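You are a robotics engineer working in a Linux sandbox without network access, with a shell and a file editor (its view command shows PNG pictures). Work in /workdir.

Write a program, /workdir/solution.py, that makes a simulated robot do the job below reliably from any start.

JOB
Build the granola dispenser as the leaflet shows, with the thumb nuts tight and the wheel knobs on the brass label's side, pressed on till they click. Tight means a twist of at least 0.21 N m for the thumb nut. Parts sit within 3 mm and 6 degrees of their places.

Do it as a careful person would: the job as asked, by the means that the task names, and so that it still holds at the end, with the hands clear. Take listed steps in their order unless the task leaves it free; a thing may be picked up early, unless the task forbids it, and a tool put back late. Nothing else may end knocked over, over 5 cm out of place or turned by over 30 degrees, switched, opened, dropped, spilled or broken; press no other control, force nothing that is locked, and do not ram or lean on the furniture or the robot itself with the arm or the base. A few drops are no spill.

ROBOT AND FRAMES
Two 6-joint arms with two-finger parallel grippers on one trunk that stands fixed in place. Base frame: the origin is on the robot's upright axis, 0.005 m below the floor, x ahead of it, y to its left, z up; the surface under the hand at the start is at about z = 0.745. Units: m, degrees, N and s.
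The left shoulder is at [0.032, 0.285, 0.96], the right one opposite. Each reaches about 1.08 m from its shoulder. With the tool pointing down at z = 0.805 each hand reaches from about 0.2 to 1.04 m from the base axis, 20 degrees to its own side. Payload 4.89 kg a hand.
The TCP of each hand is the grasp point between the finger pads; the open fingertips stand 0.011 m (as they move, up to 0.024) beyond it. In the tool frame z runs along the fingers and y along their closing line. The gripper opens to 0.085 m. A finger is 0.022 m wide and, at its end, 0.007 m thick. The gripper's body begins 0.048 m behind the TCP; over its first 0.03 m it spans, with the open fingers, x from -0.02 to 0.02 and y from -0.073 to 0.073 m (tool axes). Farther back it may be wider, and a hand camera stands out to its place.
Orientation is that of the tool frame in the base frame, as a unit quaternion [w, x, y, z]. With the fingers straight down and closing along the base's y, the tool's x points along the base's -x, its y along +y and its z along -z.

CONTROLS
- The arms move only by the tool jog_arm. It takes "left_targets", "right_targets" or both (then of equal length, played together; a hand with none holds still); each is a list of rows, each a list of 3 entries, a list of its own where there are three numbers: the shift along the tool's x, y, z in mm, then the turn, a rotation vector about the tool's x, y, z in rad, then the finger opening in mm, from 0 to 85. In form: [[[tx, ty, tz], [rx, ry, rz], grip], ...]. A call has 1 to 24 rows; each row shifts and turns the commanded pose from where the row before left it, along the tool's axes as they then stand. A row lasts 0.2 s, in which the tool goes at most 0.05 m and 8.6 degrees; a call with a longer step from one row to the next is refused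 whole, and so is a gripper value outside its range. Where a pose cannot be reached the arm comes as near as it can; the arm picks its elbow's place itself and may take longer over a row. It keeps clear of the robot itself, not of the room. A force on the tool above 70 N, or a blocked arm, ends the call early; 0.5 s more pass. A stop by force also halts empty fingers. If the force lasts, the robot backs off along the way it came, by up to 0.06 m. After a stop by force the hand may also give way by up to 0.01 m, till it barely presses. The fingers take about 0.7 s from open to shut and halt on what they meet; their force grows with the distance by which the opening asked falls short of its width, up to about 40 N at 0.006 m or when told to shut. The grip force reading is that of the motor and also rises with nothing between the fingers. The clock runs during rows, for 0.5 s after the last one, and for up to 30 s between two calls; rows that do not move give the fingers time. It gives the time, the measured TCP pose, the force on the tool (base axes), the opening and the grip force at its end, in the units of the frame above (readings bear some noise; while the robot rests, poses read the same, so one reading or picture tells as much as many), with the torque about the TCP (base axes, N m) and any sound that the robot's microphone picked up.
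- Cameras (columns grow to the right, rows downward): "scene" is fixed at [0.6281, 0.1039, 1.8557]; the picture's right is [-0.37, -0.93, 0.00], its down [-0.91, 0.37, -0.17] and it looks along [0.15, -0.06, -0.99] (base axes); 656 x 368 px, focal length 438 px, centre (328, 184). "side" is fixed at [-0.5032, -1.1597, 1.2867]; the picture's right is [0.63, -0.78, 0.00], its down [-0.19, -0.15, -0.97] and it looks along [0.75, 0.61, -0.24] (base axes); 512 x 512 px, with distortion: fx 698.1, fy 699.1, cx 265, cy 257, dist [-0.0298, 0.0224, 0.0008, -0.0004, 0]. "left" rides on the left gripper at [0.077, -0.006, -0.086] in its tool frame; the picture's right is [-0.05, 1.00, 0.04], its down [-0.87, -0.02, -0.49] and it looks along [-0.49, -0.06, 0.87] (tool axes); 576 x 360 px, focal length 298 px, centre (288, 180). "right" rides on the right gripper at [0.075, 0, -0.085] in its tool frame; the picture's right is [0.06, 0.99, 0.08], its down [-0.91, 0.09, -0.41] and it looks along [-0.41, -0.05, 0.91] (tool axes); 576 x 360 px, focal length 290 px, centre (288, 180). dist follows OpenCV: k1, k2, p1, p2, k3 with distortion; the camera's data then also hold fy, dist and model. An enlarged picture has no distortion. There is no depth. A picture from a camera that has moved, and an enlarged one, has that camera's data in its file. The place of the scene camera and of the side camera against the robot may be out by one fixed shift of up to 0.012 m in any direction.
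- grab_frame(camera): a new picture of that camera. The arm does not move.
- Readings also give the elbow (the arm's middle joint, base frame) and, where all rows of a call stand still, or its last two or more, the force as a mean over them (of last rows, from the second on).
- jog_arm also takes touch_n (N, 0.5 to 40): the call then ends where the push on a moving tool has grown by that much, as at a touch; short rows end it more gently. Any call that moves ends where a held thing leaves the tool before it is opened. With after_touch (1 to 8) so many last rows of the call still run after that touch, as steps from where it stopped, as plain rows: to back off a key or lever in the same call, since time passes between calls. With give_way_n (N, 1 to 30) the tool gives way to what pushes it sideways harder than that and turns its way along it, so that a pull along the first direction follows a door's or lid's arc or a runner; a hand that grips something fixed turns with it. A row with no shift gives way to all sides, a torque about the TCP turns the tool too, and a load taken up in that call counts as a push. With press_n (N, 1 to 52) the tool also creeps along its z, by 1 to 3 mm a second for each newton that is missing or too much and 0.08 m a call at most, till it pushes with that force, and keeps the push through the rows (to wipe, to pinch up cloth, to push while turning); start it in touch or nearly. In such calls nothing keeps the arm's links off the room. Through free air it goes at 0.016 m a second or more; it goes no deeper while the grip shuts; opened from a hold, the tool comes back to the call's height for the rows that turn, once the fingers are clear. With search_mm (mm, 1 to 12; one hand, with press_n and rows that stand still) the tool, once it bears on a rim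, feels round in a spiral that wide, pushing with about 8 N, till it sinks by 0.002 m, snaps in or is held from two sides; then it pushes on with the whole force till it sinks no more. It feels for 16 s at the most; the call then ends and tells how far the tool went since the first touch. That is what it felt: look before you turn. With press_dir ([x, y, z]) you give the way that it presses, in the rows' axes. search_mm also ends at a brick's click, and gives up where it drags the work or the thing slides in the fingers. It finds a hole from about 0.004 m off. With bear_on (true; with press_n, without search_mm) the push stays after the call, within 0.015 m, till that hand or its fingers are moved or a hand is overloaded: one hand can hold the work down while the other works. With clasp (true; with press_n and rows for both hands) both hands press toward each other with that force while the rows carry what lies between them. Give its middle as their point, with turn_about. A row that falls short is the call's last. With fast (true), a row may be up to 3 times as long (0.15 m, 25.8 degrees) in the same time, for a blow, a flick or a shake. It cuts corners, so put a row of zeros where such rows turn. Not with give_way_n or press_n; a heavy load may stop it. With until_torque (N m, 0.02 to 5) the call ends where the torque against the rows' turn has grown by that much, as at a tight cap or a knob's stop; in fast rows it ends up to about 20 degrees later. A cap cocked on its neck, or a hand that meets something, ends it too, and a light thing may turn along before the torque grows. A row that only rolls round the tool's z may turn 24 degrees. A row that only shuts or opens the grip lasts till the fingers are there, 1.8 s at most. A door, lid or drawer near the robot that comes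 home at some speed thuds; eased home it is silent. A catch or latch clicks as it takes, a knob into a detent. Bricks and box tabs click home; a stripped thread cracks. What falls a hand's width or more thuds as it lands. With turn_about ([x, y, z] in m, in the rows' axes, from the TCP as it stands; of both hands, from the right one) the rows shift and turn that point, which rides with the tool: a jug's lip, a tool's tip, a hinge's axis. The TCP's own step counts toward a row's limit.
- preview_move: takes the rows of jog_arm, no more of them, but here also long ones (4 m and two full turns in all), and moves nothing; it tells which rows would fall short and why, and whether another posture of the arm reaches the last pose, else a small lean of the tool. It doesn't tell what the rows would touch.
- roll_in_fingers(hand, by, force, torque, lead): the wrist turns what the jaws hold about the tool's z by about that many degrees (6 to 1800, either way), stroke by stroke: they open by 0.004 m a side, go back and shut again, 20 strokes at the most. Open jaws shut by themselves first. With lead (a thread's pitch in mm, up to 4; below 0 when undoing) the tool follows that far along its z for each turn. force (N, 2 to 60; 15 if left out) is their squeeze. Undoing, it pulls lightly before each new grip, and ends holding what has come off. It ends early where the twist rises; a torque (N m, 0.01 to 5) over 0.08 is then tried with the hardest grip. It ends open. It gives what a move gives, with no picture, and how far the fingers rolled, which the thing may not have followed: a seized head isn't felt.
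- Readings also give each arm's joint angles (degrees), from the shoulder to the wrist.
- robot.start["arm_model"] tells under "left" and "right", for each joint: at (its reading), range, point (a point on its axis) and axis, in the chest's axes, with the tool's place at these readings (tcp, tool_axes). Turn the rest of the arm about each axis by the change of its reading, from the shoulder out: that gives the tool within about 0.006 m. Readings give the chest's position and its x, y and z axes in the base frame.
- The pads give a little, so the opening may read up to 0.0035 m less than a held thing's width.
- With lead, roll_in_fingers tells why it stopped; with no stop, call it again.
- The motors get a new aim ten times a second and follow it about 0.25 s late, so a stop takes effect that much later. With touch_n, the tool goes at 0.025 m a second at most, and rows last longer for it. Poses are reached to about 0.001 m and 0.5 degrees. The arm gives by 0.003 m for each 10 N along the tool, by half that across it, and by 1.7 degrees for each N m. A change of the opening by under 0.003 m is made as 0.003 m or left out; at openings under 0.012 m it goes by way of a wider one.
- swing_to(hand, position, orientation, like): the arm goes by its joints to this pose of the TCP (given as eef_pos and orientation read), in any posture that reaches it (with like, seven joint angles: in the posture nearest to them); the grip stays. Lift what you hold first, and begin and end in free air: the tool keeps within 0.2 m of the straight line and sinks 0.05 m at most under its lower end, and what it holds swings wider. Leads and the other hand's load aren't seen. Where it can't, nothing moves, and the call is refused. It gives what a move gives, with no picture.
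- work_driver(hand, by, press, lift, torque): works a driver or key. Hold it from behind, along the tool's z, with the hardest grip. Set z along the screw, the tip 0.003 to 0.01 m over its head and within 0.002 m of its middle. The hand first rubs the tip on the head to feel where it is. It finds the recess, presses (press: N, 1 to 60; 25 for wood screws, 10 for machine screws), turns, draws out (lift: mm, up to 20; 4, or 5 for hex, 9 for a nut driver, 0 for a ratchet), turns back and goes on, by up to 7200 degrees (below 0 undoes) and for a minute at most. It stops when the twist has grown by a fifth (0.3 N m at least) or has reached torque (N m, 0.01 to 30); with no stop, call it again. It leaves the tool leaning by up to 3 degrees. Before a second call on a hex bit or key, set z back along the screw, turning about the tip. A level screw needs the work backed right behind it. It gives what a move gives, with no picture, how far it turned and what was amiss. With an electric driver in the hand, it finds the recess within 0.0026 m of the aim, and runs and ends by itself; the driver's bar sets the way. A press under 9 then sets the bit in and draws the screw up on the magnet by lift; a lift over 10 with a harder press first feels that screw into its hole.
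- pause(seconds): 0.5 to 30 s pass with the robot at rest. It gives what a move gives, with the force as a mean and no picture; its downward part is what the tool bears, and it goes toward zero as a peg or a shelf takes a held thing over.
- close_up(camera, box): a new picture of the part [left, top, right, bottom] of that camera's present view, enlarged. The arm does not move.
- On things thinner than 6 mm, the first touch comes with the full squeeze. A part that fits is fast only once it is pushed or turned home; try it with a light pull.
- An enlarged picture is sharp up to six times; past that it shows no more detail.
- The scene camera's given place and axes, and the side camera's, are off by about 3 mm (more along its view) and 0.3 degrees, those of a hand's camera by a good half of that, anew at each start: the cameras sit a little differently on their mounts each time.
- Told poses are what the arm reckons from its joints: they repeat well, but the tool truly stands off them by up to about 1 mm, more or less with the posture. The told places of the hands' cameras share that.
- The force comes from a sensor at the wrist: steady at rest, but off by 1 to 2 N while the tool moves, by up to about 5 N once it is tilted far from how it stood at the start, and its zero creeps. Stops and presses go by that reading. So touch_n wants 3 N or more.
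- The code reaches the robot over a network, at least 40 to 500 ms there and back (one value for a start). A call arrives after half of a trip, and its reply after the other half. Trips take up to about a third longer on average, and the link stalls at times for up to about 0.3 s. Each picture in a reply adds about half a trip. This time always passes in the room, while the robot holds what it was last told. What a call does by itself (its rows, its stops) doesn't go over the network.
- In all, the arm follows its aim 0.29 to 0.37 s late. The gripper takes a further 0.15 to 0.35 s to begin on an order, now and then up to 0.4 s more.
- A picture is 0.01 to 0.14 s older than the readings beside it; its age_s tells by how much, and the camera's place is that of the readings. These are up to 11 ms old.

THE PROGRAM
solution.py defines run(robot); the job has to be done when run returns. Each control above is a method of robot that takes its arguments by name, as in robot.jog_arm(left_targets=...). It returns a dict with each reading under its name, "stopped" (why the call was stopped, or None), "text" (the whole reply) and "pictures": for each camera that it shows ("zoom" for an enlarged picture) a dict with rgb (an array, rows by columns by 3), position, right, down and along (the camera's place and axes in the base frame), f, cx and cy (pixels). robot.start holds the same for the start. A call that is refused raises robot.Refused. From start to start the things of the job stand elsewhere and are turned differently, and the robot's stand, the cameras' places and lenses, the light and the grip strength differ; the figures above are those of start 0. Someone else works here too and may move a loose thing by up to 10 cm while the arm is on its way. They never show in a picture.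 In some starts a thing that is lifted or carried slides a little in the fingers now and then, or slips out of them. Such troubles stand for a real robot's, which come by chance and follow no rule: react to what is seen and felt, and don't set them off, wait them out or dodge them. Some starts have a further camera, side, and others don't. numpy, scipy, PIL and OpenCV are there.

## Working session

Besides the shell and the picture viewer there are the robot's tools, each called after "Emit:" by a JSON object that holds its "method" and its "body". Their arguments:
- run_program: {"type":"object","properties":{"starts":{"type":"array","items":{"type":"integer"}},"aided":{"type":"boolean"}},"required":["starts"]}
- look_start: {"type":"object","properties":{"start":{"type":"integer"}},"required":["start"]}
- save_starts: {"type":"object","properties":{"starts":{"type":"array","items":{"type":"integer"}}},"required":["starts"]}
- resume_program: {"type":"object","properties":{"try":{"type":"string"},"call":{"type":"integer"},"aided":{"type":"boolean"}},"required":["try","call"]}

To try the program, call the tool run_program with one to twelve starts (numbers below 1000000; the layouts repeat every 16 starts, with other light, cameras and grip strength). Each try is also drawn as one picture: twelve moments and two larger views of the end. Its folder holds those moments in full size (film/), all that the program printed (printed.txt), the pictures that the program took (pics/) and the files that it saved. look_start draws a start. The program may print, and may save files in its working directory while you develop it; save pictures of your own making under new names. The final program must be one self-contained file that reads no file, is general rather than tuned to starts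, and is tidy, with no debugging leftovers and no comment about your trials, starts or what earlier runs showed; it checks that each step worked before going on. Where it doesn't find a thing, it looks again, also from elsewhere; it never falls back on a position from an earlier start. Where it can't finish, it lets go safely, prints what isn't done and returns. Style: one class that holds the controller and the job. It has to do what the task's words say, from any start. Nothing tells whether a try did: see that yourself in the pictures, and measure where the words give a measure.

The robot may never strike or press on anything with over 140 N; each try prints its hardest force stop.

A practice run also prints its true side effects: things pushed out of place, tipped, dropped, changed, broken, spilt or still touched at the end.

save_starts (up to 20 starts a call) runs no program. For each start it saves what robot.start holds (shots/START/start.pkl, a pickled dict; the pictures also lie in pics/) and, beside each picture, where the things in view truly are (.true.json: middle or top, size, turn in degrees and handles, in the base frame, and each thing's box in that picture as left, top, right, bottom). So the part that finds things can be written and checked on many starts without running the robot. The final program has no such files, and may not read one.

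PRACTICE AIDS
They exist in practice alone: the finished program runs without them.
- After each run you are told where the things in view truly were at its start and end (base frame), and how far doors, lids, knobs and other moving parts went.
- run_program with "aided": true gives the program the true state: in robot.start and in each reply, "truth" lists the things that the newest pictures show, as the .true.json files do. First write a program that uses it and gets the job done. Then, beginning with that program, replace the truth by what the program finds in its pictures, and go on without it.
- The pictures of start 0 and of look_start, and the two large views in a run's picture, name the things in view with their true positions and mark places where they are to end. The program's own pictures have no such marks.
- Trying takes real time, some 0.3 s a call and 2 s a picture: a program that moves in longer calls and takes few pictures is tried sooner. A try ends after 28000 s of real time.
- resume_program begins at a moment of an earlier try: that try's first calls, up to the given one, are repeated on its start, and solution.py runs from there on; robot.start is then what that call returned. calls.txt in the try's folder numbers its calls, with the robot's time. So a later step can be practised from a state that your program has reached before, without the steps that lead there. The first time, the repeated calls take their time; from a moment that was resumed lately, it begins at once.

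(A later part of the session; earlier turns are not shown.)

```bash
cd /workdir && cat src/00_head.py src/03_arm.py src/05_shapes.py
```

```text
"""Builds the granola dispenser with two arms.

The scene camera finds the parts roughly. The hands' cameras, calibrated on the finger pads, fit a
drawing of each part to its edges for the exact pose: on the table, in the fingers and in its place.
A model of the arms picks the hand, the grip and the way. A part that is moved or slips out is looked
for anew, and the step is begun again.

Poses are 4 x 4 matrices in the base frame; lengths are in metres, except in the drawings (mm).
"""
import itertools
from types import SimpleNamespace

import cv2
import numpy as np
from scipy.spatial import ConvexHull
from scipy.spatial.distance import cdist
from scipy.spatial.transform import Rotation

MM = 0.001
HANDS = ("left", "right")
SIDE = {"left": 1.0, "right": -1.0}
UP = np.array([0.0, 0.0, 1.0])


# ---------------------------------------------------------------------------------- geometry

def shift(x=0.0, y=0.0, z=0.0):
    pose = np.eye(4)
    pose[:3, 3] = x, y, z
    return pose


def turn(axis, degrees):
    i, j = {"x": (1, 2), "y": (2, 0), "z": (0, 1)}[axis]
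    pose = np.eye(4)
    pose[i, i] = pose[j, j] = np.cos(np.radians(degrees))
    pose[j, i] = np.sin(np.radians(degrees))
    pose[i, j] = -pose[j, i]
    return pose


def nudge(six):
    """The pose made of a shift and a rotation vector."""
    pose = shift(*six[:3])
    pose[:3, :3] = cv2.Rodrigues(np.array(six[3:6], float))[0]
    return pose


def inv(pose):
    return np.linalg.inv(pose)


def about(frame, move):
    """A move that is given in a frame, as seen from outside that frame."""
    return frame @ move @ inv(frame)


def carry(pose, points):
    return points @ pose[:3, :3].T + pose[:3, 3]


def unit(vectors):
    return vectors / (np.linalg.norm(vectors, axis=-1, keepdims=True) + 1e-12)


def heading(vector):
    return np.degrees(np.arctan2(vector[1], vector[0]))


def angle_between(a, b):
    return np.degrees(np.arccos(np.clip(unit(a) @ unit(b), -1, 1)))


def rotvec(pose):
    return Rotation.from_matrix(pose[:3, :3]).as_rotvec()


def gap(a, b):
    """How far two poses lie apart, in metres and in degrees."""
    return np.linalg.norm(a[:3, 3] - b[:3, 3]), np.degrees(np.linalg.norm(rotvec(inv(a) @ b)))


def best_of(fits):
    """Of results that each end with their merit, the one with the most."""
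    return max(fits, key=lambda fit: fit[-1])


# ------------------------------------------------------------------------------------ solids
# A shape is a list of boxes and rods; one marked "cut" is taken out of those before it.

def box(length, width, bottom, top, x=0.0, y=0.0, cut=False, frame=np.eye(4), rod=False, seen=True):
    pose = frame @ shift(x * MM, y * MM, (bottom + top) / 2 * MM)
    half = np.array([length, width, top - bottom]) / 2 * MM
    return SimpleNamespace(pose=pose, back=inv(pose), half=half, cut=cut, rod=rod, seen=seen)


def rod(diameter, bottom, top, **more):
    return box(diameter, diameter, bottom, top, rod=True, **more)


def beyond(solid, points):
    """How far points lie beyond each pair of a solid's faces; all below zero means inside."""
    local = np.abs(carry(solid.back, points))
    if solid.rod:
        return np.stack([np.hypot(local[..., 0], local[..., 1]), local[..., 2]], -1) - solid.half[1:]
    return local - solid.half


def inside(shape, points):
    filled = np.zeros(points.shape[:-1], bool)
    for solid in shape:
        filled[beyond(solid, points).max(-1) < 0] = not solid.cut
    return filled


def distance_to(shape, points):
    """Distance of points from a shape, with its hollows counted as filled."""
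    nearest = np.full(points.shape[:-1], np.inf)
    for solid in shape:
        if not solid.cut:
            over = beyond(solid, points)
            nearest = np.minimum(nearest, np.linalg.norm(np.maximum(over, 0), axis=-1) + np.minimum(over.max(-1), 0))
    return nearest


def hides(shape, points, eye):
    """Which points the shape hides from the eye."""
    spans = []
    for solid in shape:
        start = carry(solid.back, points)
        way = unit(carry(solid.back, eye) - start) + 1e-9
        ends = np.stack([(-solid.half - start) / way, (solid.half - start) / way])
        enter, leave = ends.min(0).max(1), ends.max(0).min(1)
        if solid.rod:
            a = (way[:, :2] ** 2).sum(1)
            b = (way[:, :2] * start[:, :2]).sum(1)
            root = np.sqrt(np.maximum(b * b - a * ((start[:, :2] ** 2).sum(1) - solid.half[0] ** 2), 0))
            enter, leave = np.maximum(enter, (-b - root) / a), np.minimum(leave, (-b + root) / a)
        spans.append((enter, leave))
    probes = np.maximum(np.concatenate(spans), 0) + 0.4 * MM
    filled = np.zeros(probes.shape, bool)
    for solid, (enter, leave) in zip(shape, spans):
        filled[(probes > enter) & (probes < leave)] = not solid.cut
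    return (filled & (probes < np.linalg.norm(eye - points, axis=1))).any(0)


def creases(shape, spacing):
    """Points along a shape's edges, and the edges' directions there."""
    rows = []
    for solid in (solid for solid in shape if solid.seen):
        local = []
        if solid.rod:
            count = max(24, int(2 * np.pi * solid.half[0] / spacing))
            for angle, end in itertools.product(np.arange(count) * 2 * np.pi / count, (-1, 1)):
                out = np.array([np.cos(angle), np.sin(angle), 0])
                local.append(((out + end * UP) * solid.half, np.cross(UP, out), out))
        else:
            for axis, a, b in itertools.product(range(3), (-1, 1), (-1, 1)):
                along, first, second = np.roll(np.eye(3), -axis, 0)
                count = int(2 * solid.half[axis] / spacing)
                for part in (np.arange(count) + 0.5) / max(count, 1) * 2 - 1:
                    local.append(((part * along + a * first + b * second) * solid.half, along, first))
        placed = np.array(local) @ solid.pose[:3, :3].T
        placed[:, 0] += solid.pose[:3, 3]
        rows.append(placed)
    points, along, first = np.concatenate(rows).transpose(1, 0, 2)
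    second = np.cross(along, first)
    around = sum(inside(shape, points + 0.1 * MM * (a * first + b * second)).astype(int)
                 for a, b in itertools.product((-1, 1), repeat=2))
    return points[around % 2 == 1], along[around % 2 == 1]


def flanks(shape, eye, spacing):
    """Points along the outlines of a shape's rods as the eye sees them, and their directions."""
    points, along = [np.zeros((0, 3))], [np.zeros((0, 3))]
    for solid in shape:
        local = carry(solid.back, eye)
        if solid.rod and solid.seen and not solid.cut and np.hypot(*local[:2]) > 3 * solid.half[0]:
            heights = np.arange(spacing / 2 - solid.half[2], solid.half[2], spacing)
            for side in (-1, 1):
                angle = np.arctan2(local[1], local[0]) + side * np.arccos(solid.half[0] / np.hypot(*local[:2]))
                rim = solid.half[0] * np.array([np.cos(angle), np.sin(angle), 0])
                points.append(carry(solid.pose, rim + heights[:, None] * UP))
                along.append(np.tile(solid.pose[:3, 2], (len(heights), 1)))
    return np.concatenate(points), np.concatenate(along)


# --------------------------------------------------------------------------------------- arm
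# Joint angles are in degrees, from the shoulder to the wrist, without the reading that is always 0.

SHOULDER = {hand: np.array([0.06, 0.42 * SIDE[hand], 0.96]) for hand in HANDS}
UPPER_ARM, FOREARM, WRIST_ASIDE, WRIST_AHEAD, HAND_LENGTH = 0.425, 0.392, 0.134, 0.1, 0.242
JOINT_RANGE = np.array([(-120, 120), (-45, 108), (12, 155), (-60, 268), (25, 155), (-170, 170)])
DOWN = turn("y", 180)
REST = {hand: shift(0.27, 0.74 * SIDE[hand], 1.08) @ turn("z", 60 * SIDE[hand]) @ DOWN for hand in HANDS}
PAD = np.array([(x, 0, -z) for x in range(-11, 12) for z in range(38)]) * MM  # a pad's face, from its tip
APPROACH = 0.08  # the hand comes in along its axis from this far
STANDOFF = 0.025  # a part is brought this near to the mouth of its seat, and then goes straight
EASY_REACH, BEARABLE = 0.87, 0.015  # from the shoulder, with the fingers straight down; and how far past that will do
WIDE_OPEN, SLACK = 0.085, 0.014  # the fingers' widest opening; and how much wider than a part they open


def arm_frames(hand, joints):
    """Frames at the elbow, at the forearm's end, at the wrist's middle and at the TCP."""
    side = SIDE[hand]
    elbow = shift(*SHOULDER[hand]) @ turn("z", -side * joints[0]) @ turn("y", joints[1]) @ shift(z=UPPER_ARM)
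    fore = elbow @ turn("y", joints[2]) @ shift(z=FOREARM) @ turn("y", -joints[3])
    wrist = fore @ shift(WRIST_AHEAD, -side * WRIST_ASIDE) @ turn("x", side * (joints[4] - 90))
    return elbow, fore, wrist, wrist @ turn("z", side * joints[5]) @ shift(z=-HAND_LENGTH) @ DOWN


def in_range(joints):
    return ((joints > JOINT_RANGE[:, 0]) & (joints < JOINT_RANGE[:, 1])).all()


def arm_joints(hand, pose):
    """The joint angles for a tool pose with the elbow up, or None if it is out of reach."""
    side, along = SIDE[hand], pose[:3, 2]
    wrist = pose[:3, 3] - HAND_LENGTH * along - SHOULDER[hand]
    if np.hypot(*wrist[:2]) < 0.25:
        return None
    bearing = np.arctan2(wrist[1], wrist[0]) + side * np.arcsin(WRIST_ASIDE / np.hypot(*wrist[:2]))
    out, across = np.array([np.cos(bearing), np.sin(bearing), 0]), np.array([-np.sin(bearing), np.cos(bearing), 0])
    pitch = np.arctan2(along @ out, -along[2])
    ahead = np.cos(pitch) * out + np.sin(pitch) * UP
    reach, height = wrist @ out - WRIST_AHEAD * np.cos(pitch), wrist[2] - WRIST_AHEAD * np.sin(pitch)
    bend = (reach ** 2 + height ** 2 - UPPER_ARM ** 2 - FOREARM ** 2) / (2 * UPPER_ARM * FOREARM)
    if abs(bend) > 1:
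        return None
    elbow = np.arccos(bend)
    lift = np.arctan2(reach, height) - np.arctan2(FOREARM * np.sin(elbow), UPPER_ARM + FOREARM * bend)
    roll = np.arctan2(-pose[:3, 1] @ ahead, -pose[:3, 0] @ ahead)
    joints = np.degrees([-side * bearing, lift, elbow, lift + elbow + pitch,
                         np.pi / 2 + side * np.arcsin(np.clip(along @ across, -1, 1)), side * roll])
    return joints if in_range(joints) else None


def fingertip(opening):
    """How far the fingertips stand beyond the TCP: they swing forward as they shut."""
    return np.sqrt(0.057 ** 2 - (opening / 2 - 0.006) ** 2) - 0.0328


def finger_balls(opening):
    """Balls (x, y, z, radius in the tool frame) that fill the fingers."""
    tip = fingertip(opening)
    # Each row: distance from the tip, from the pad's face and from the finger's middle plane; radius.
    rows = np.array([(3, 3.5, 8, 3.8), (3, 3.5, 2.5, 3.8), (12, 6.5, 5, 7), (21, 6.5, 5, 7), (31, 6.5, 5, 7),
                     (45, 10, 6, 11), (50, 24, 6, 11), (66, 20, 6, 16)]) * MM
    return np.array([(a * x, b * (opening / 2 + y), tip - back, radius)
                     for back, y, x, radius in rows for a in (-1, 1) for b in (-1, 1)])


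def finger_screen(opening):
    """The fingers as solids in the tool frame, somewhat enlarged, for what they hide from the hand's camera."""
    tip, face = fingertip(opening) / MM, opening / 2 / MM
    return [box(42, 150, -100, -46)] + [solid for side in (-1, 1) for solid in (
        box(25, 17, tip - 40, tip + 1.5, y=side * (face + 7)), box(32, 40, tip - 62, tip - 36, y=side * (face + 15)))]


# Gripper body, camera and wrist, with some room to spare.
HAND_BALLS = MM * np.array([(0, y, -68, 21) for y in (-54, -28, 28, 54)] + [(0, y, -60, 13) for y in (-12, 12)]
                           + [(0, 0, -z, 47) for z in (118, 150, 185)] + [(0, 0, -225, 56), (0, 0, -262, 56)]
                           + [(81, 0, -98, 29), (56, 0, -114, 18), (-43, 0, -99, 28)])


def arm_balls(hand, joints, opening):
    """Balls in the base frame that fill an arm, the fingers first."""
    elbow, fore, _, tool = arm_frames(hand, joints)
    balls = np.concatenate([finger_balls(opening), HAND_BALLS])
    balls[:, :3] = carry(tool, balls[:, :3])
    aside = -SIDE[hand] * WRIST_ASIDE * fore[:3, 1]
    links = [fore[:3, 3] + part * aside for part in (0, 0.5, 1)] + [fore[:3, 3] + aside + 0.05 * fore[:3, 0]]
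    links += list(np.linspace(fore[:3, 3], elbow[:3, 3], 7)[1:])
    return np.concatenate([balls, np.c_[links, np.full(len(links), 0.058)]])


def walls(length, width, bottom, top, thick):
    return ([box(thick, width, bottom, top, x=side * (length - thick) / 2) for side in (-1, 1)]
            + [box(length, thick, bottom, top, y=side * (width - thick) / 2) for side in (-1, 1)])


# ------------------------------------------------------------------------------------- parts
# Drawn at their largest size, each from the middle of its foot; the wheel from its middle.
# The brass label is on the base's -y side, and the wheel's long axle end points along -y.

BAY, POST = 51, 126
AXLE, EASEL = turn("x", 90), turn("y", 31)
DRAWINGS = {
    "base": [box(292.5, 138.3, 2, 14.8), box(280, 80, 10, 16, seen=False)]
    + [solid for x in (-BAY, BAY) for solid in (box(90.8, 65, 16, 19.5, x), box(85.6, 59.6, 16, 19.5, x, cut=True))]
    + [solid for x in (-POST, POST) for solid in (rod(23.6, 16, 83.4, x=x), rod(7.8, 83.4, 106, x=x))],
    "bridge": [box(284, 58, 0, 10)] + [box(35, 31, 0, 10, x, cut=True) for x in (-BAY, BAY)]
    + [rod(9.5, 0, 10, x=x, cut=True) for x in (-POST, POST)],
    "dish": [box(84, 58, 0, 16), box(79, 53, 3, 16, cut=True)],
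    "nut": [rod(16, 0, 5), rod(30, 5, 15), rod(8.5, 0, 15, cut=True)],
    "chute": [box(34, 30, 2, 22), box(54, 44, 22, 76), box(48, 38, 25, 76, cut=True), box(28, 24, 0, 25, cut=True),
              box(9.2, 44, 43.4, 76, cut=True)],
    "wheel": [rod(8, -25.2, 42.8, frame=AXLE), rod(16, -17, 17, frame=AXLE)]
    + [box(41.7, 3, -17, 17, frame=AXLE @ turn("z", angle)) for angle in (0, 60, 120)],
    "knob": [rod(20, 0, 12), rod(34, 12, 24), rod(8.5, 0, 16, cut=True)],
    "hopper": [box(61, 51, 0, 14.3), box(55, 45, 0, 12, cut=True, seen=False), box(48, 38, 12, 14.3, cut=True),
               box(94, 58, 117.7, 118), box(88, 52, 117.7, 118, cut=True)],
    "lid": [box(87, 51, 0.5, 6.5), box(95.8, 59.6, 6.5, 9.6), box(39.4, 12, 9.6, 27)],
    # The leaflet's lowest part, with its picture of the dispenser from above.
    "leaflet": [box(1, 420, 0, 100, 0.5, frame=EASEL), box(9, 440, 90, 110, cut=True, seen=False, frame=EASEL),
                box(0.6, 136, 11, 75, y=-124, frame=EASEL), box(1.2, 90, 30, 57, y=-124, frame=EASEL)],
    "pads": [box(22, 6.65, -26.2, 11.3, y=side * 46) for side in (-1, 1)]
    + [box(16, 7, -25, 5, y=side * 52.8, seen=False) for side in (-1, 1)]
    + [box(5, 110, 8.5, 12, x=side * 11, cut=True, seen=False) for side in (-1, 1)],
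}
# What the fingers and the arm have to keep off.
BODIES = dict(DRAWINGS, dish=[box(84, 58, 0, 3)] + walls(84, 58, 0, 16, 2.5),
              bridge=[box(67, 58, 0, 10)] + [solid for side in (-1, 1) for solid in (
                  box(284, 13.5, 0, 10, y=side * 22.25), box(73.5, 58, 0, 10, side * 105.25))],
              wheel=[rod(8, -26, 43, frame=AXLE), rod(42, -17, 17, frame=AXLE)],
              leaflet=[box(120, 450, 0, 310, 55, frame=turn("y", 27)), box(180, 450, 0, 30, 95)],
              hopper=[box(62, 52, 0, 30), box(94, 58, 30, 60)] + walls(94, 58, 60, 118, 3))
# Height of a drawing's origin when the part rests on the table.
RESTING = dict.fromkeys(DRAWINGS, 0.0) | {"wheel": 18.9}
# How else a part may lie after a fall: turns about its own axes.
TOPPLED = {"nut": (("x", 36), ("x", 90), ("x", 180)), "knob": (("x", 60), ("x", 90), ("x", 180)),
           "dish": (("x", 180), ("y", 90)), "lid": (("x", 180),),
           "chute": (("x", 90), ("y", 90)), "hopper": (("x", 90), ("y", 90))}


def grip(width, middle, depth, cost=0.0, spin=0, pitch=0):
    """A way to hold a part: width between the pads, middle of the contact, and how far the fingertips go past that.

    The closing line is turned by spin from the part's y, and the hand by pitch from above. From a cost of
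    MAKESHIFT on, a grip only serves to move the part on the table.
    """
    return SimpleNamespace(width=width, middle=middle, depth=depth, cost=cost, spin=spin, pitch=pitch)


MAKESHIFT = 6
GRIPS = {
    "dish": [grip(58, (0, 0, 12), 7), grip(2.5, (40.7, 0, 12), 7, 6, spin=90), grip(58, (0, 0, 8), 6, 6, pitch=180)],
    "bridge": [grip(58, (0, 0, 8), 6), grip(58, (25, 0, 8), 6, 6), grip(58, (50, 0, 8), 6, 9),
               grip(67, (0, 0, 8), 6, 10, spin=90)],
    "nut": [grip(30, (0, 0, 10), 6), grip(30, (0, 0, 8), 5.5, 6, pitch=180)]
    + [grip(30, (0, 0, 10), 12.5, 6, pitch=pitch) for pitch in (-90, 90)],
    "chute": [grip(54, (0, 0, 65), 13, spin=90), grip(44, (0, 0, 65), 13, 0.3),
              grip(54, (0, 0, 45), 12, 6, spin=90, pitch=90), grip(44, (0, 0, 45), 12, 6, pitch=90)]
    + [grip(69.7, (0, 0, 65), 13, 8, spin=spin) for spin in (-51, 51)],
    "wheel": [grip(69, (0, -8.8, 0), 12), grip(8, (0, -40, 0), 10, 6, spin=90), grip(41.7, (0, 0, 0), 12, 7, spin=90)],
    "knob": [grip(34, (0, 0, 18), 14), grip(34, (0, 0, 16), 6.5, 6, pitch=180)]
    + [grip(34, (0, 0, 18), 12.5, 6, pitch=pitch) for pitch in (-90, 90)],
    "hopper": [grip(58, (0, 0, 105), 15), grip(58, (28, 0, 103), 17, 1), grip(3, (45.5, 0, 108), 12, 6, spin=90),
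               grip(58, (42, 0, 100), 17, 8)],
    "lid": [grip(12, (0, 0, 21), 8), grip(40, (0, 0, 21), 8, 1, spin=90), grip(59.6, (0, 0, 8), 9, 6, pitch=180)],
}
# Where a part shows its colour (a rectangle's half sides and height), and the ranges of its warmth
# (red over blue), greenness (green over red) and brightness. The plainest to tell come first.
COLOURS = {
    "bridge": ((100, 22, 10), (-0.06, 0.12), (-0.07, 0.06), (90, 256)),
    "base": ((100, 55, 14), (0.02, 0.5), (-0.27, -0.01), (25, 170)),
    "lid": ((35, 22, 9.6), (-0.4, -0.02), (0.06, 0.45), (40, 220)),
    "knob": ((7, 7, 24), (-0.1, 0.22), (-0.1, 0.06), (0, 110)),
    "wheel": ((8, 10, 8), (0.22, 0.8), (-0.5, -0.13), (50, 200)),
    "nut": ((7, 7, 15), (0.08, 0.7), (-0.22, 0.02), (40, 240)),
    "hopper": ((27, 22, 13), (-0.3, 0.13), (-0.02, 0.35), (45, 190)),
    "chute": ((25, 20, 72), (-0.05, 0.15), (-0.09, 0.05), (100, 256)),
    "dish": ((20, 10, 3), (-0.06, 0.14), (-0.07, 0.05), (40, 256)),
}
AREA, AREA_SIZE, CELL = shift(0.46, -0.9), (0.76, 1.8), 2 * MM  # where parts are looked for, and how finely
OVERVIEWS = ((0.78, 0.25, 15), (0.75, 0.55, 15), (0.62, 0.2, 0), (0.95, 0.15, 25), (0.95, 0.5, 25))  # x, y and lean
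SPOTTED = 0.25  # the least merit of a part that is found anew
PROVEN = 75  # the least evidence, in edge points, for a part that is looked at from several sides
SINGLE = ("leaflet", "base", "bridge")  # there are two of everything else
ROUND = ("nut", "knob")
FLIPS = {"wheel": (0, 180)}  # turns after which a part looks nearly, but not quite, the same
SEEN = 0.36  # a part counts as seen when this share of its edges is found
TILTS = (0, *(sign * tilt for tilt in (10, 20, 30, 38, 45, 52, 60) for sign in (-1, 1)))
# Where each part belongs: on which part, how high over the table, and how deep it goes in.
SEATS = {
    "dish": ("base", 15.2, 4.3), "bridge": ("base", 83.8, 25), "nut": ("bridge", 93.8, 15),
    "chute": ("bridge", 71.6, 22), "wheel": ("chute", 119.2, 50), "knob": ("chute", 119.7, 12),
    "hopper": ("chute", 136, 12), "lid": ("hopper", 247.5, 6.5),
}
PITCH, TORQUE = 1.25, 0.33  # the studs' thread (mm), and the twist (N m) that the nuts are given
RUN_DOWN = (1300, 5000)  # a nut that runs down its stud properly turns by so many degrees
# Close fits on a loose part: the mouth's length and width, and 1 for a collar or -1 for a plug.
MOUTHS = {"hopper": (55, 45, 1), "lid": (87, 51, -1)}
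```

```bash
cd /workdir && cat src/10_motion.py src/15_look.py
```

```text
class DispenserBuilder:
    """The controller and the job. A step that can't be done raises RuntimeError."""

    def __init__(self, robot):
        self.robot = robot
        self.mishaps = (RuntimeError, ValueError, robot.Refused)
        self.state = dict(robot.start)
        self.opening = {hand: min(self.width(hand), WIDE_OPEN) for hand in HANDS}
        self.held = dict.fromkeys(HANDS)
        self.aim = {hand: self.tool(hand) for hand in HANDS}  # the commanded poses
        self.lenses = robot.start["pictures"]
        self.mount = {hand: inv(self.tool(hand)) @ self.camera_pose(self.lenses[hand]) for hand in HANDS}
        self.lens_error = {camera: np.eye(4) for camera in self.lenses}
        self.edges = {kind: creases(shape, 1.6 * MM) for kind, shape in DRAWINGS.items()}
        self.corners = {kind: creases(shape, 7 * MM)[0] for kind, shape in BODIES.items()}
        self.scale, self.table = 0.967, 0.74  # the parts' size and the table's height: rough, till they are measured
        self.things = []  # each with its kind, pose, side on the dispenser (None while loose) and whether it is lost
        self.bounds = None  # the outline of the stretch that the parts lie on
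        self.backdrop = None  # the scene camera's first picture of them
        self.clicks = 0

    # ------------------------------------------------------------------------------- readings

    def call(self, control, **arguments):
        reply = getattr(self.robot, control)(**arguments)
        self.state.update(reply)
        heard = " ".join(line for line in reply["text"].splitlines() if "heard" in line)
        self.clicks += "click" in heard or "snap" in heard
        return reply

    def tool(self, hand):
        pose = shift(*self.state[hand + "_eef_pos"])
        pose[:3, :3] = Rotation.from_quat(np.roll(self.state[hand + "_orientation"], -1)).as_matrix()
        return pose

    def joints(self, hand):
        return np.delete(self.state[hand + "_joint angles"], 2)

    def wrench(self, hand):
        return np.r_[self.state[hand + "_ft_force"], self.state[hand + "_moment"]]

    def width(self, hand):
        return self.state[hand + "_gripper_width"]

    def span(self, hand):
        """How wide the fingers stand once they have done as told."""
        return self.opening[hand] if self.held[hand] is None else self.width(hand)

    def at(self, x=0.0, y=0.0, z=0.0):
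        """A shift given in the drawings' measures."""
        return shift(*np.array([x, y, z]) * self.scale * MM)

    # ------------------------------------------------------------------------------ clearance

    def room_around(self, balls, things):
        """The least distance from balls to any of the things."""
        least = 0.1
        for thing in things:
            local = carry(inv(self.sized(thing.pose)), balls[:, :3])
            corners = self.corners[thing.kind]
            near = np.maximum(local - corners.max(0), corners.min(0) - local).max(1) < balls[:, 3] + 0.04
            if near.any():
                least = min(least, (distance_to(BODIES[thing.kind], local[near]) * self.scale - balls[near, 3]).min())
        return least

    def room(self, hand, joints, opening, things, load=None, alone=False):
        """The least distance of an arm and its load from the things, the other arm and the furniture."""
        balls = arm_balls(hand, joints, opening)
        if (balls[:, 2] - balls[:, 3]).min() < self.table + 0.5 * MM:
            return -1.0
        if load is not None:
            corners = carry(arm_frames(hand, joints)[3] @ self.sized(load.in_hand), self.corners[load.kind])
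            balls = np.concatenate([balls, np.c_[corners, np.zeros(len(corners))]])
        least, other = self.room_around(balls, things), self.other(hand)
        if not alone:
            fixed = arm_balls(other, self.joints(other), self.width(other))
            least = min(least, (cdist(balls[:, :3], fixed[:, :3]) - balls[:, 3:] - fixed[:, 3]).min())
        return least

    def free(self, hand, pose, margin=0.02, alone=False):
        """Whether the hand, with what it holds, can stand at a pose."""
        joints, load = arm_joints(hand, pose), self.held[hand]
        return joints is not None and self.room(hand, joints, self.span(hand), self.standing(), load, alone) > margin

    @staticmethod
    def other(hand):
        return HANDS[1 - HANDS.index(hand)]

    def standing(self, *but):
        """The things that are in no hand."""
        left_out = list(self.held.values()) + list(but)
        return [thing for thing in self.things if not thing.lost and not any(thing is one for one in left_out)]

    # --------------------------------------------------------------------------------- moving

    def jog(self, hand, poses, still=0, **options):
        """Leads a hand through poses, one to a row, and stays for some more rows. Gives the last reply."""
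        chain = [self.aim[hand]] + list(poses)
        chain += chain[-1:] * still
        steps = [inv(a) @ b for a, b in zip(chain, chain[1:])]
        rows = [[(step[:3, 3] / MM).round(4).tolist(), rotvec(step).round(7).tolist(), float(self.opening[hand] / MM)]
                for step in steps]
        for first in range(0, len(rows), 24):
            reply = self.call("jog_arm", **{hand + "_targets": rows[first:first + 24]}, **options)
            if reply["stopped"]:
                self.call("pause", seconds=0.5)  # the tool runs on past a stop, and has yet to come back
                break
        self.expect(hand, chain[-1])
        load = self.held[hand]
        if load is not None and ("left the tool" in reply["text"] or self.width(hand) < load.hold.width - 5 * MM):
            load.pose, load.lost, self.held[hand] = self.tool(hand) @ load.in_hand, True, None
            raise RuntimeError(f"the {load.kind} slipped out of the fingers")
        return reply

    def expect(self, hand, pose):
        """Reckons the commanded pose: between the pose asked for and the measured one, and never far from that."""
        miss = inv(self.tool(hand)) @ pose
        limit = np.array([0.4 * MM] * 3 + [0.003] * 3)
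        six = np.r_[miss[:3, 3], rotvec(miss)] / 2
        self.aim[hand] = self.tool(hand) @ nudge(six * (np.abs(six) < 1.5 * limit))

    @staticmethod
    def line(start, goal, step, angle=6.0):
        """Poses along the straight way from start to goal."""
        length, degrees = gap(start, goal)
        count = int(max(length / step, degrees / angle)) + 1
        change = inv(start) @ goal
        six = np.r_[change[:3, 3], rotvec(change)]
        return [start @ nudge(six * i / count) for i in range(1, count + 1)]

    def slide(self, hand, goal, step=0.015, still=0, **options):
        return self.jog(hand, self.line(self.aim[hand], goal, step), still, **options)

    def settle(self, hand, goal, points=np.zeros((1, 3)), within=0.4 * MM):
        """Brings a hand to a pose, correcting it till the points (tool frame) are close to their places."""
        self.slide(hand, goal, still=2)
        for _ in range(3):
            if np.linalg.norm(carry(self.tool(hand), points) - carry(goal, points), axis=1).max() < within:
                break
            note('miss', pp(inv(self.tool(hand)) @ goal))
            self.jog(hand, [goal], still=1)

    def set_fingers(self, hand, opening):
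        opening = float(np.clip(opening, 0, WIDE_OPEN))
        if abs(opening - self.opening[hand]) > 0.5 * MM:
            self.opening[hand] = opening
            self.jog(hand, [], still=2)

    def raised(self, hand, pose, lift):
        """The pose lifted, and drawn toward the shoulder as far as the arm needs for that."""
        inward = unit((SHOULDER[hand] - pose[:3, 3]) * [1, 1, 0])
        for back in np.arange(0, 0.2 if lift > 0 else 0, 0.01):
            lifted = shift(*(back * inward + lift * UP)) @ pose
            joints = arm_joints(hand, lifted)
            if joints is not None and joints[2] > 20:
                return lifted
        return pose

    def crossing(self, hand, start, goal, aside):
        """The joint angles, row by row, of a way between two poses that bends aside; none if there is no such way."""
        first, last = arm_joints(hand, start), arm_joints(hand, goal)
        if last is None:
            return []
        first = self.joints(hand) if first is None else first
        bend = np.zeros(6)
        if aside:
            via = shift(*aside * np.cross(UP, (goal - start)[:3, 3])) @ arm_frames(hand, (first + last) / 2)[3]
            if arm_joints(hand, via) is None or self.inland(via[:3, 3]) < 0.05:
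                return []
            bend = arm_joints(hand, via) - (first + last) / 2

        def way(count):
            return [first + part * (last - first) + 4 * part * (1 - part) * bend for part in np.linspace(0, 1, count)]

        frames = [arm_frames(hand, joints)[3] for joints in way(25)]
        pace = np.array([gap(a, b) for a, b in zip(frames, frames[1:])]).max(0) / (0.044, 8.0)
        return way(int(24 * pace.max()) + 2) if all(map(in_range, way(25)[1:])) else []

    def route(self, hand, goal):
        """Poses that lead up and across to above a goal: high when empty, and no higher than need be with a load."""
        start, load, things = self.aim[hand], self.held[hand], self.standing()
        lowest, heights, bends = finger_balls(self.span(hand))[:, :3], [0.15, 0.19, 0.24, 0.31, 0.37], [0]
        if load is not None:
            lowest = np.concatenate([lowest, carry(self.sized(load.in_hand), self.corners[load.kind])])
            heights, bends = [0.04, 0.07, 0.11] + heights, [0, 0.12, -0.12, 0.24, -0.24, 0.36, -0.36]
        margins = {0.025: 0.0, 0.015: 0.1, 0.008: 1.0, 0.002: 2.0}  # each with the climb that it is worth to avoid it
        for margin, height, aside in sorted(itertools.product(margins, heights, bends),
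                                            key=lambda one: margins[one[0]] + one[1] + abs(one[2]) / 10):
            over_start, over_goal = (self.raised(hand, pose, self.table + height - carry(pose, lowest)[:, 2].min())
                                     for pose in (start, goal))
            across = self.crossing(hand, over_start, over_goal, aside)
            if across and all(self.room(hand, joints, self.span(hand), things, load) > margin for joints in across):
                return self.line(start, over_start, 0.025) + [arm_frames(hand, joints)[3] for joints in across[1:]]
        raise RuntimeError(f"the {hand} arm has no clear way")

    def travel(self, hand, goal):
        """Takes a hand to a pose in free air: briskly on the way across, and gently down among the things."""
        if not self.free(hand, goal, -MM):
            raise RuntimeError(f"the {hand} arm has no room")
        straight = self.line(self.aim[hand], goal, 0.02)
        close = gap(self.aim[hand], goal)[0] < 0.15 and all(self.free(hand, pose, 0.008) for pose in straight)
        if (not close and self.jog(hand, self.route(hand, goal))["stopped"]
                or self.slide(hand, goal, 0.02, still=2, touch_n=12)["stopped"]
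                or gap(self.tool(hand), goal)[0] > 6 * MM):
            for thing in self.movable():
                thing.lost = gap(thing.pose, self.tool(hand))[0] < 0.25
            raise RuntimeError(f"the {hand} arm was held up on its way")

    def parked(self, hand):
        return gap(self.tool(hand), REST[hand])[0] < 0.02

    def park(self, hand):
        """Takes an arm back to its own side, clear of the table and of the scene camera's view."""
        if not self.parked(hand):
            self.travel(hand, REST[hand])

    # ------------------------------------------------------------------------------- pictures

    @staticmethod
    def camera_pose(picture):
        pose = shift(*picture["position"])
        pose[:3, :3] = Rotation.from_matrix(np.c_[picture["right"], picture["down"], picture["along"]]).as_matrix()
        return pose

    def snap(self, camera, points=None):
        """A new view from a camera, enlarged as far as the given points allow."""
        lens = self.lenses[camera]
        size = np.array(lens["rgb"].shape[1::-1])
        part = 1.0
        if points is not None:
            pose = self.tool(camera) @ self.mount[camera] if camera in HANDS else self.camera_pose(lens)
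            whole = SimpleNamespace(f=lens["f"], centre=np.array([lens["cx"], lens["cy"]]))
            where = np.clip(self.pixels(whole, carry(inv(pose @ self.lens_error[camera]), points)), 0, size)
            part = max((np.ptp(where, axis=0) / size).max(), 1 / 6)
        if part > 0.9:
            picture = self.call("grab_frame", camera=camera)["pictures"][camera]
        else:
            corner = np.clip((where.min(0) + where.max(0) - part * size) / 2, 0, size * (1 - part))
            frame = [int(value) for value in (*corner, *(corner + part * size))]
            picture = self.call("close_up", camera=camera, box=frame)["pictures"]["zoom"]
        return self.view(camera, picture)

    def view(self, camera, picture):
        told = self.camera_pose(picture)
        view = SimpleNamespace(camera=camera, told=told, pose=told @ self.lens_error[camera], screens=[], levels={},
                               f=picture["f"], size=np.array(picture["rgb"].shape[1::-1]),
                               centre=np.array([picture["cx"], picture["cy"]]) - 0.5,
                               image=cv2.GaussianBlur(np.asarray(picture["rgb"], np.float32), (0, 0), 0.7))
        if camera in HANDS:
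            view.tool = told @ inv(self.mount[camera])
            view.screens.append((finger_screen(self.width(camera)), view.tool))
        return view

    def middle(self, kind, pose):
        return carry(self.sized(pose), (self.corners[kind].min(0) + self.corners[kind].max(0)) / 2)

    def rests(self, kind):
        """The poses in which a part may lie over a point of the table, the upright one first."""
        yield self.at(z=RESTING[kind])
        for axis, degrees in TOPPLED.get(kind, ()):
            yield self.lying(kind, turn(axis, degrees))

    @staticmethod
    def period(kind, rest):
        """After how many degrees about the upright a resting part looks the same again."""
        return 360 if kind == "wheel" or abs(rest[2, 2]) < 0.99 else 1 if kind in ROUND else 180

    def lying(self, kind, rotation):
        lowest = carry(self.sized(rotation), self.corners[kind])[:, 2].min()
        return shift(*-self.middle(kind, rotation)[:2], -lowest) @ rotation

    def around(self, kind, pose, margin):
        """Points that enclose a part with a margin."""
        corners = carry(self.sized(pose), self.corners[kind])
        return np.concatenate([corners + margin * way for way in np.concatenate([np.eye(3), -np.eye(3)])[[0, 1, 3, 4]]])

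    @staticmethod
    def edge_maps(image):
        """For eight directions, how clearly an edge of that direction passes at or next to each pixel."""
        slope_x, slope_y = (cv2.Sobel(image, cv2.CV_32F, *order) / 8 for order in ((1, 0), (0, 1)))
        xx, yy, xy = (slope_x ** 2).sum(2), (slope_y ** 2).sum(2), (slope_x * slope_y).sum(2)
        contrast = np.sqrt(xx + yy) / (image.mean(2) + 40)
        strength, doubled = contrast ** 2 / (contrast ** 2 + 0.06 ** 2), np.arctan2(-2 * xy, yy - xx)
        maps = []
        for direction in np.arange(8) * np.pi / 4:
            match = np.nan_to_num(strength * np.maximum(np.cos(doubled - np.float32(direction)), 0) ** 2)
            match = cv2.dilate(match, np.ones((3, 3)))
            maps.append(cv2.GaussianBlur(match, (0, 0), 0.7) - 0.5 * cv2.blur(match, (21, 21)))
        return np.array(maps)

    def scores(self, view, kind, poses, shifts, screens, grain):
        """How well a part suits a view's edges at each pose (rows) with each shift (columns, base frame)."""
        depth = np.linalg.norm(self.middle(kind, poses[0]) - view.pose[:3, 3])
        shrink = min(1.0, depth / view.f / grain)
        maps = self.edge_maps(cv2.resize(view.image, None, fx=shrink, fy=shrink, interpolation=cv2.INTER_AREA))
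        maps[:, [0, -1]] = maps[:, :, [0, -1]] = 0
        limit = np.array(maps.shape[:0:-1]) - 1
        local_shifts = (shifts @ view.pose[:3, :3]).astype(np.float32)
        scores = np.zeros((len(poses), len(shifts)))
        for row, pose in enumerate(poses):
            points, along = self.outline(view, kind, self.sized(pose), screens, shifts.max() * view.f / depth)
            if len(points) < 15:
                continue
            chosen = np.linspace(0, len(points) - 1, min(len(points), 130)).astype(int)
            to_camera = inv(view.pose) @ self.sized(pose)
            local = carry(to_camera, points[chosen])
            tangent = self.pixels(view, carry(to_camera, (points + MM * along)[chosen])) - self.pixels(view, local)
            direction = np.round(heading(tangent.T) / 22.5).astype(int) % 8
            where = (self.pixels(view, local.astype(np.float32) + local_shifts[:, None]) + 0.5) * shrink
            where = np.clip(where, 0, limit).astype(int)
            scores[row] = maps[direction, where[..., 1], where[..., 0]].mean(1)
        return scores

    def search(self, views, kind, poses, shifts, screens=(), grain=0.7 * MM):
        """Tries each pose with each shift, and gives the one that suits the views' edges best."""
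        scores = sum(self.scores(view, kind, poses, shifts, screens, grain) for view in views)
        row, column = np.unravel_index(scores.argmax(), scores.shape)
        return shift(*shifts[column]) @ poses[row]

    @staticmethod
    def grid(directions, reach, step=1.4 * MM):
        """Shifts along two or three directions that fill a circle or a ball."""
        steps = np.arange(-int(reach / step), int(reach / step) + 1) * step
        shifts = np.array(list(itertools.product(steps, repeat=len(directions)))) @ directions
        return shifts[np.linalg.norm(shifts, axis=1) <= reach]

    def refine(self, views, kind, pose, spread, screens=(), frame=None, reaches=(2.0, 1.2, 0.8, 0.5)):
        """Fits a part's pose; spread is how far it may be off along (mm) and about (degrees) the frame's axes."""
        frame = pose if frame is None else frame
        rest = self.sized(inv(frame) @ pose)
        spread = np.r_[np.array(spread[:3]) * MM, np.radians(spread[3:])]
        six, share = self.fit(views, kind, lambda x: frame @ nudge(x) @ rest, spread, screens, reaches)
        return about(frame, nudge(six)) @ pose, share

    def locate(self, view, kind, pose, reach, swing, screens=(), height=0.7, coarse=1.0):
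        """Finds a standing thing within reach (m) and swing (degrees) of a pose; also the share of edges seen."""
        step = np.degrees(coarse * 1.6 * MM / np.abs(self.corners[kind][:, :2]).max())
        count = 0 if kind in ROUND else int(swing / step)
        poses = [about(shift(*pose[:3, 3]), turn("z", i * step)) @ pose for i in range(-count, count + 1)]
        shifts = self.grid(np.eye(3)[:2], reach, coarse * 1.4 * MM)
        rough = self.search([view], kind, poses, shifts, screens, coarse * 0.7 * MM)
        spread, reaches = (3 * coarse, 3 * coarse, height, 0.05, 0.05, 3), coarse * np.array([2.0, 1.2, 0.8, 0.5])

        def best(*starts):
            return best_of(self.refine([view], kind, start, spread, screens, shift(*start[:3, 3]), reaches)
                           for start in starts)

        pose, share = best(rough, pose)
        if share < 0.7:  # one edge of a thin wall may have been taken for the other
            pose, share = best(pose, *(pose @ about(turn("z", way), shift(2.5 * MM)) for way in (0, 90, 180, 270)))
        return pose, share

    def viewpoint(self, hand, point, bearing, lean, distance):
        """The tool pose from which the hand's camera looks at a point along a bearing, leaning from straight down."""
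        sight = unit(self.mount[hand][:3, :3] @ [0, -0.2, 1])
        pose = turn("z", bearing) @ turn("y", np.degrees(np.arctan2(-sight[0], sight[2])) - lean) @ DOWN
        pose[:3, 3] = point - pose[:3, :3] @ (self.mount[hand][:3, 3] + distance * sight)
        return pose

    def calibrate(self, hand):
        """Learns from the open fingers' pads how the hand's camera truly sits. Tells whether they were seen well."""
        self.set_fingers(hand, WIDE_OPEN)
        self.lens_error[hand] = np.eye(4)
        view = self.snap(hand, carry(self.tool(hand), self.edges["pads"][0] * 1.2))
        view.screens = []
        size, self.scale = self.scale, 1.0
        rough = self.search([view], "pads", [view.tool], self.grid(np.eye(3), 0.009, 0.7 * MM))
        pads, share = self.refine([view], "pads", rough, (2, 2, 2, 0.01, 0.01, 0.01))
        self.scale = size
        if share > 0.65:
            self.lens_error[hand] = inv(view.pose) @ view.tool @ inv(pads) @ view.pose
        note('lens', pp(self.lens_error[hand]))
        return share > 0.65

    def gauge(self, views, thing):
        """Fits a part's pose and size to views from several sides. Gives them and the share of its edges seen."""
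        first, _ = self.locate(views[0], thing.kind, thing.pose, 0.025, 4, height=10)
        first, _ = self.refine(views[:1], thing.kind, first, (3, 3, 10, 0.05, 0.05, 1), reaches=(5, 3, 2, 1))
        eye, fits = views[0].pose[:3, 3], []
        for grown in np.arange(-0.06, 0.061, 0.01):
            pose = shift(*grown * (first[:3, 3] - eye)) @ first
            x, share = self.fit(
                views, thing.kind, lambda x: self.sized(pose @ nudge(x)) @ np.diag([1 + grown + x[6]] * 3 + [1]),
                (0.005, 0.005, 0.005, 0.001, 0.001, 0.02, 0.01), reaches=(8, 5, 3, 2, 1.2))
            fits.append((pose @ nudge(x), self.scale * (1 + grown + x[6]), share))
        return best_of(fits)

    def look_round(self, thing, sides):
        """Views of a thing by the nearer hand, from sides given as bearing, lean and distance, as far as it reaches."""
        middle = self.middle(thing.kind, thing.pose)
        hand, views = HANDS[int(middle[1] < 0)], []
        outward = heading(middle - SHOULDER[hand])
        self.park(self.other(hand))
        for aside, lean, distance in sides:
            tries = (self.viewpoint(hand, middle, outward + part * aside, lean + more, distance + back)
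                     for part in (1, 0.7, 0.4) for more in (0, -10, 10, 20, 30) for back in (0, 0.05, 0.1))
            pose = next((pose for pose in tries if self.free(hand, pose, 0.03)
                         and self.in_sight(pose @ self.mount[hand], thing, middle[None])), None)
            if pose is not None:
                self.travel(hand, pose)
                views.append(self.snap(hand, self.around(thing.kind, thing.pose, 0.025)))
        return views

    def in_sight(self, camera_pose, thing, points):
        """Whether nothing else hides points of a thing from a camera."""
        return not any(hides(shape, carry(inv(pose), points), carry(inv(pose), camera_pose[:3, 3])).any()
                       for shape, pose in self.screens(thing))

    def measure(self, thing):
        """Learns the parts' size and the table's height by looking at a part from three sides."""
        views = self.look_round(thing, ((0, 5, 0.38), (0, -15, 0.24), (0, 40, 0.26)))
        pose, scale, share = self.gauge(views, thing) if len(views) > 1 else (None, None, 0.0)
        if share < 0.7:
            raise RuntimeError(f"the {thing.kind} couldn't be measured")
        thing.pose, self.scale, self.table = pose, scale, pose[2, 3]

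    def make_out(self, views, thing):
        """The pose in which a thing lies, on whichever face, and the evidence for that."""
        kind, screens, fits = thing.kind, self.screens(thing), []
        step = min(15, np.degrees(6 * MM / np.ptp(self.corners[kind], axis=0).max()))

        def fit(start):
            """Edges that are found speak for a pose; missing ones, floating and sinking speak against it."""
            centre = shift(*self.middle(kind, start))
            pose, _ = self.refine(views, kind, start, (5, 5, 5, 8, 8, 8), screens, centre, (5, 3, 2, 1.2, 0.8))
            drawing = self.sized(pose)
            weights = np.concatenate([
                self.trace(view, inv(view.pose) @ drawing, *self.outline(view, kind, drawing, screens), 1.5)[2]
                for view in views])
            afloat = min(self.leeway(thing, pose), carry(drawing, self.corners[kind])[:, 2].min() - self.table)
            return pose, max(0, (weights - 0.25).sum()) * np.exp(-(afloat / 0.01) ** 2)

        for rest in self.rests(kind):
            poses = [shift(*self.middle(kind, thing.pose)) @ turn("z", angle) @ shift(*-self.middle(kind, rest)) @ rest
                     for angle in np.arange(0, self.period(kind, rest), step)]
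            fits.append(fit(self.search(views, kind, poses, self.grid(np.eye(3), 0.023, 2.5 * MM), screens, 1.4 * MM)))
        note('rests', [round(f[1]) for f in fits])
        pose, _ = best_of(fits)
        centre = shift(*self.middle(kind, pose))
        fits += [fit(about(centre @ turn("z", way), turn("x", 12)) @ pose) for way in range(0, 360, 60)]
        return best_of(fits)

    def examine(self, thing):
        """Looks closely at how a thing lies. Tells whether it is there."""
        views = self.look_round(thing, ((-60, 35, 0.26), (0, 10, 0.26), (60, 35, 0.26)))
        thing.pose, evidence = self.make_out(views, thing) if len(views) > 1 else (thing.pose, 0.0)
        note('examined', thing.kind, round(evidence), len(views), pp(thing.pose))
        return evidence > PROVEN and any(self.coloured(view, thing.kind, thing.pose) > 0.3 for view in views)
```

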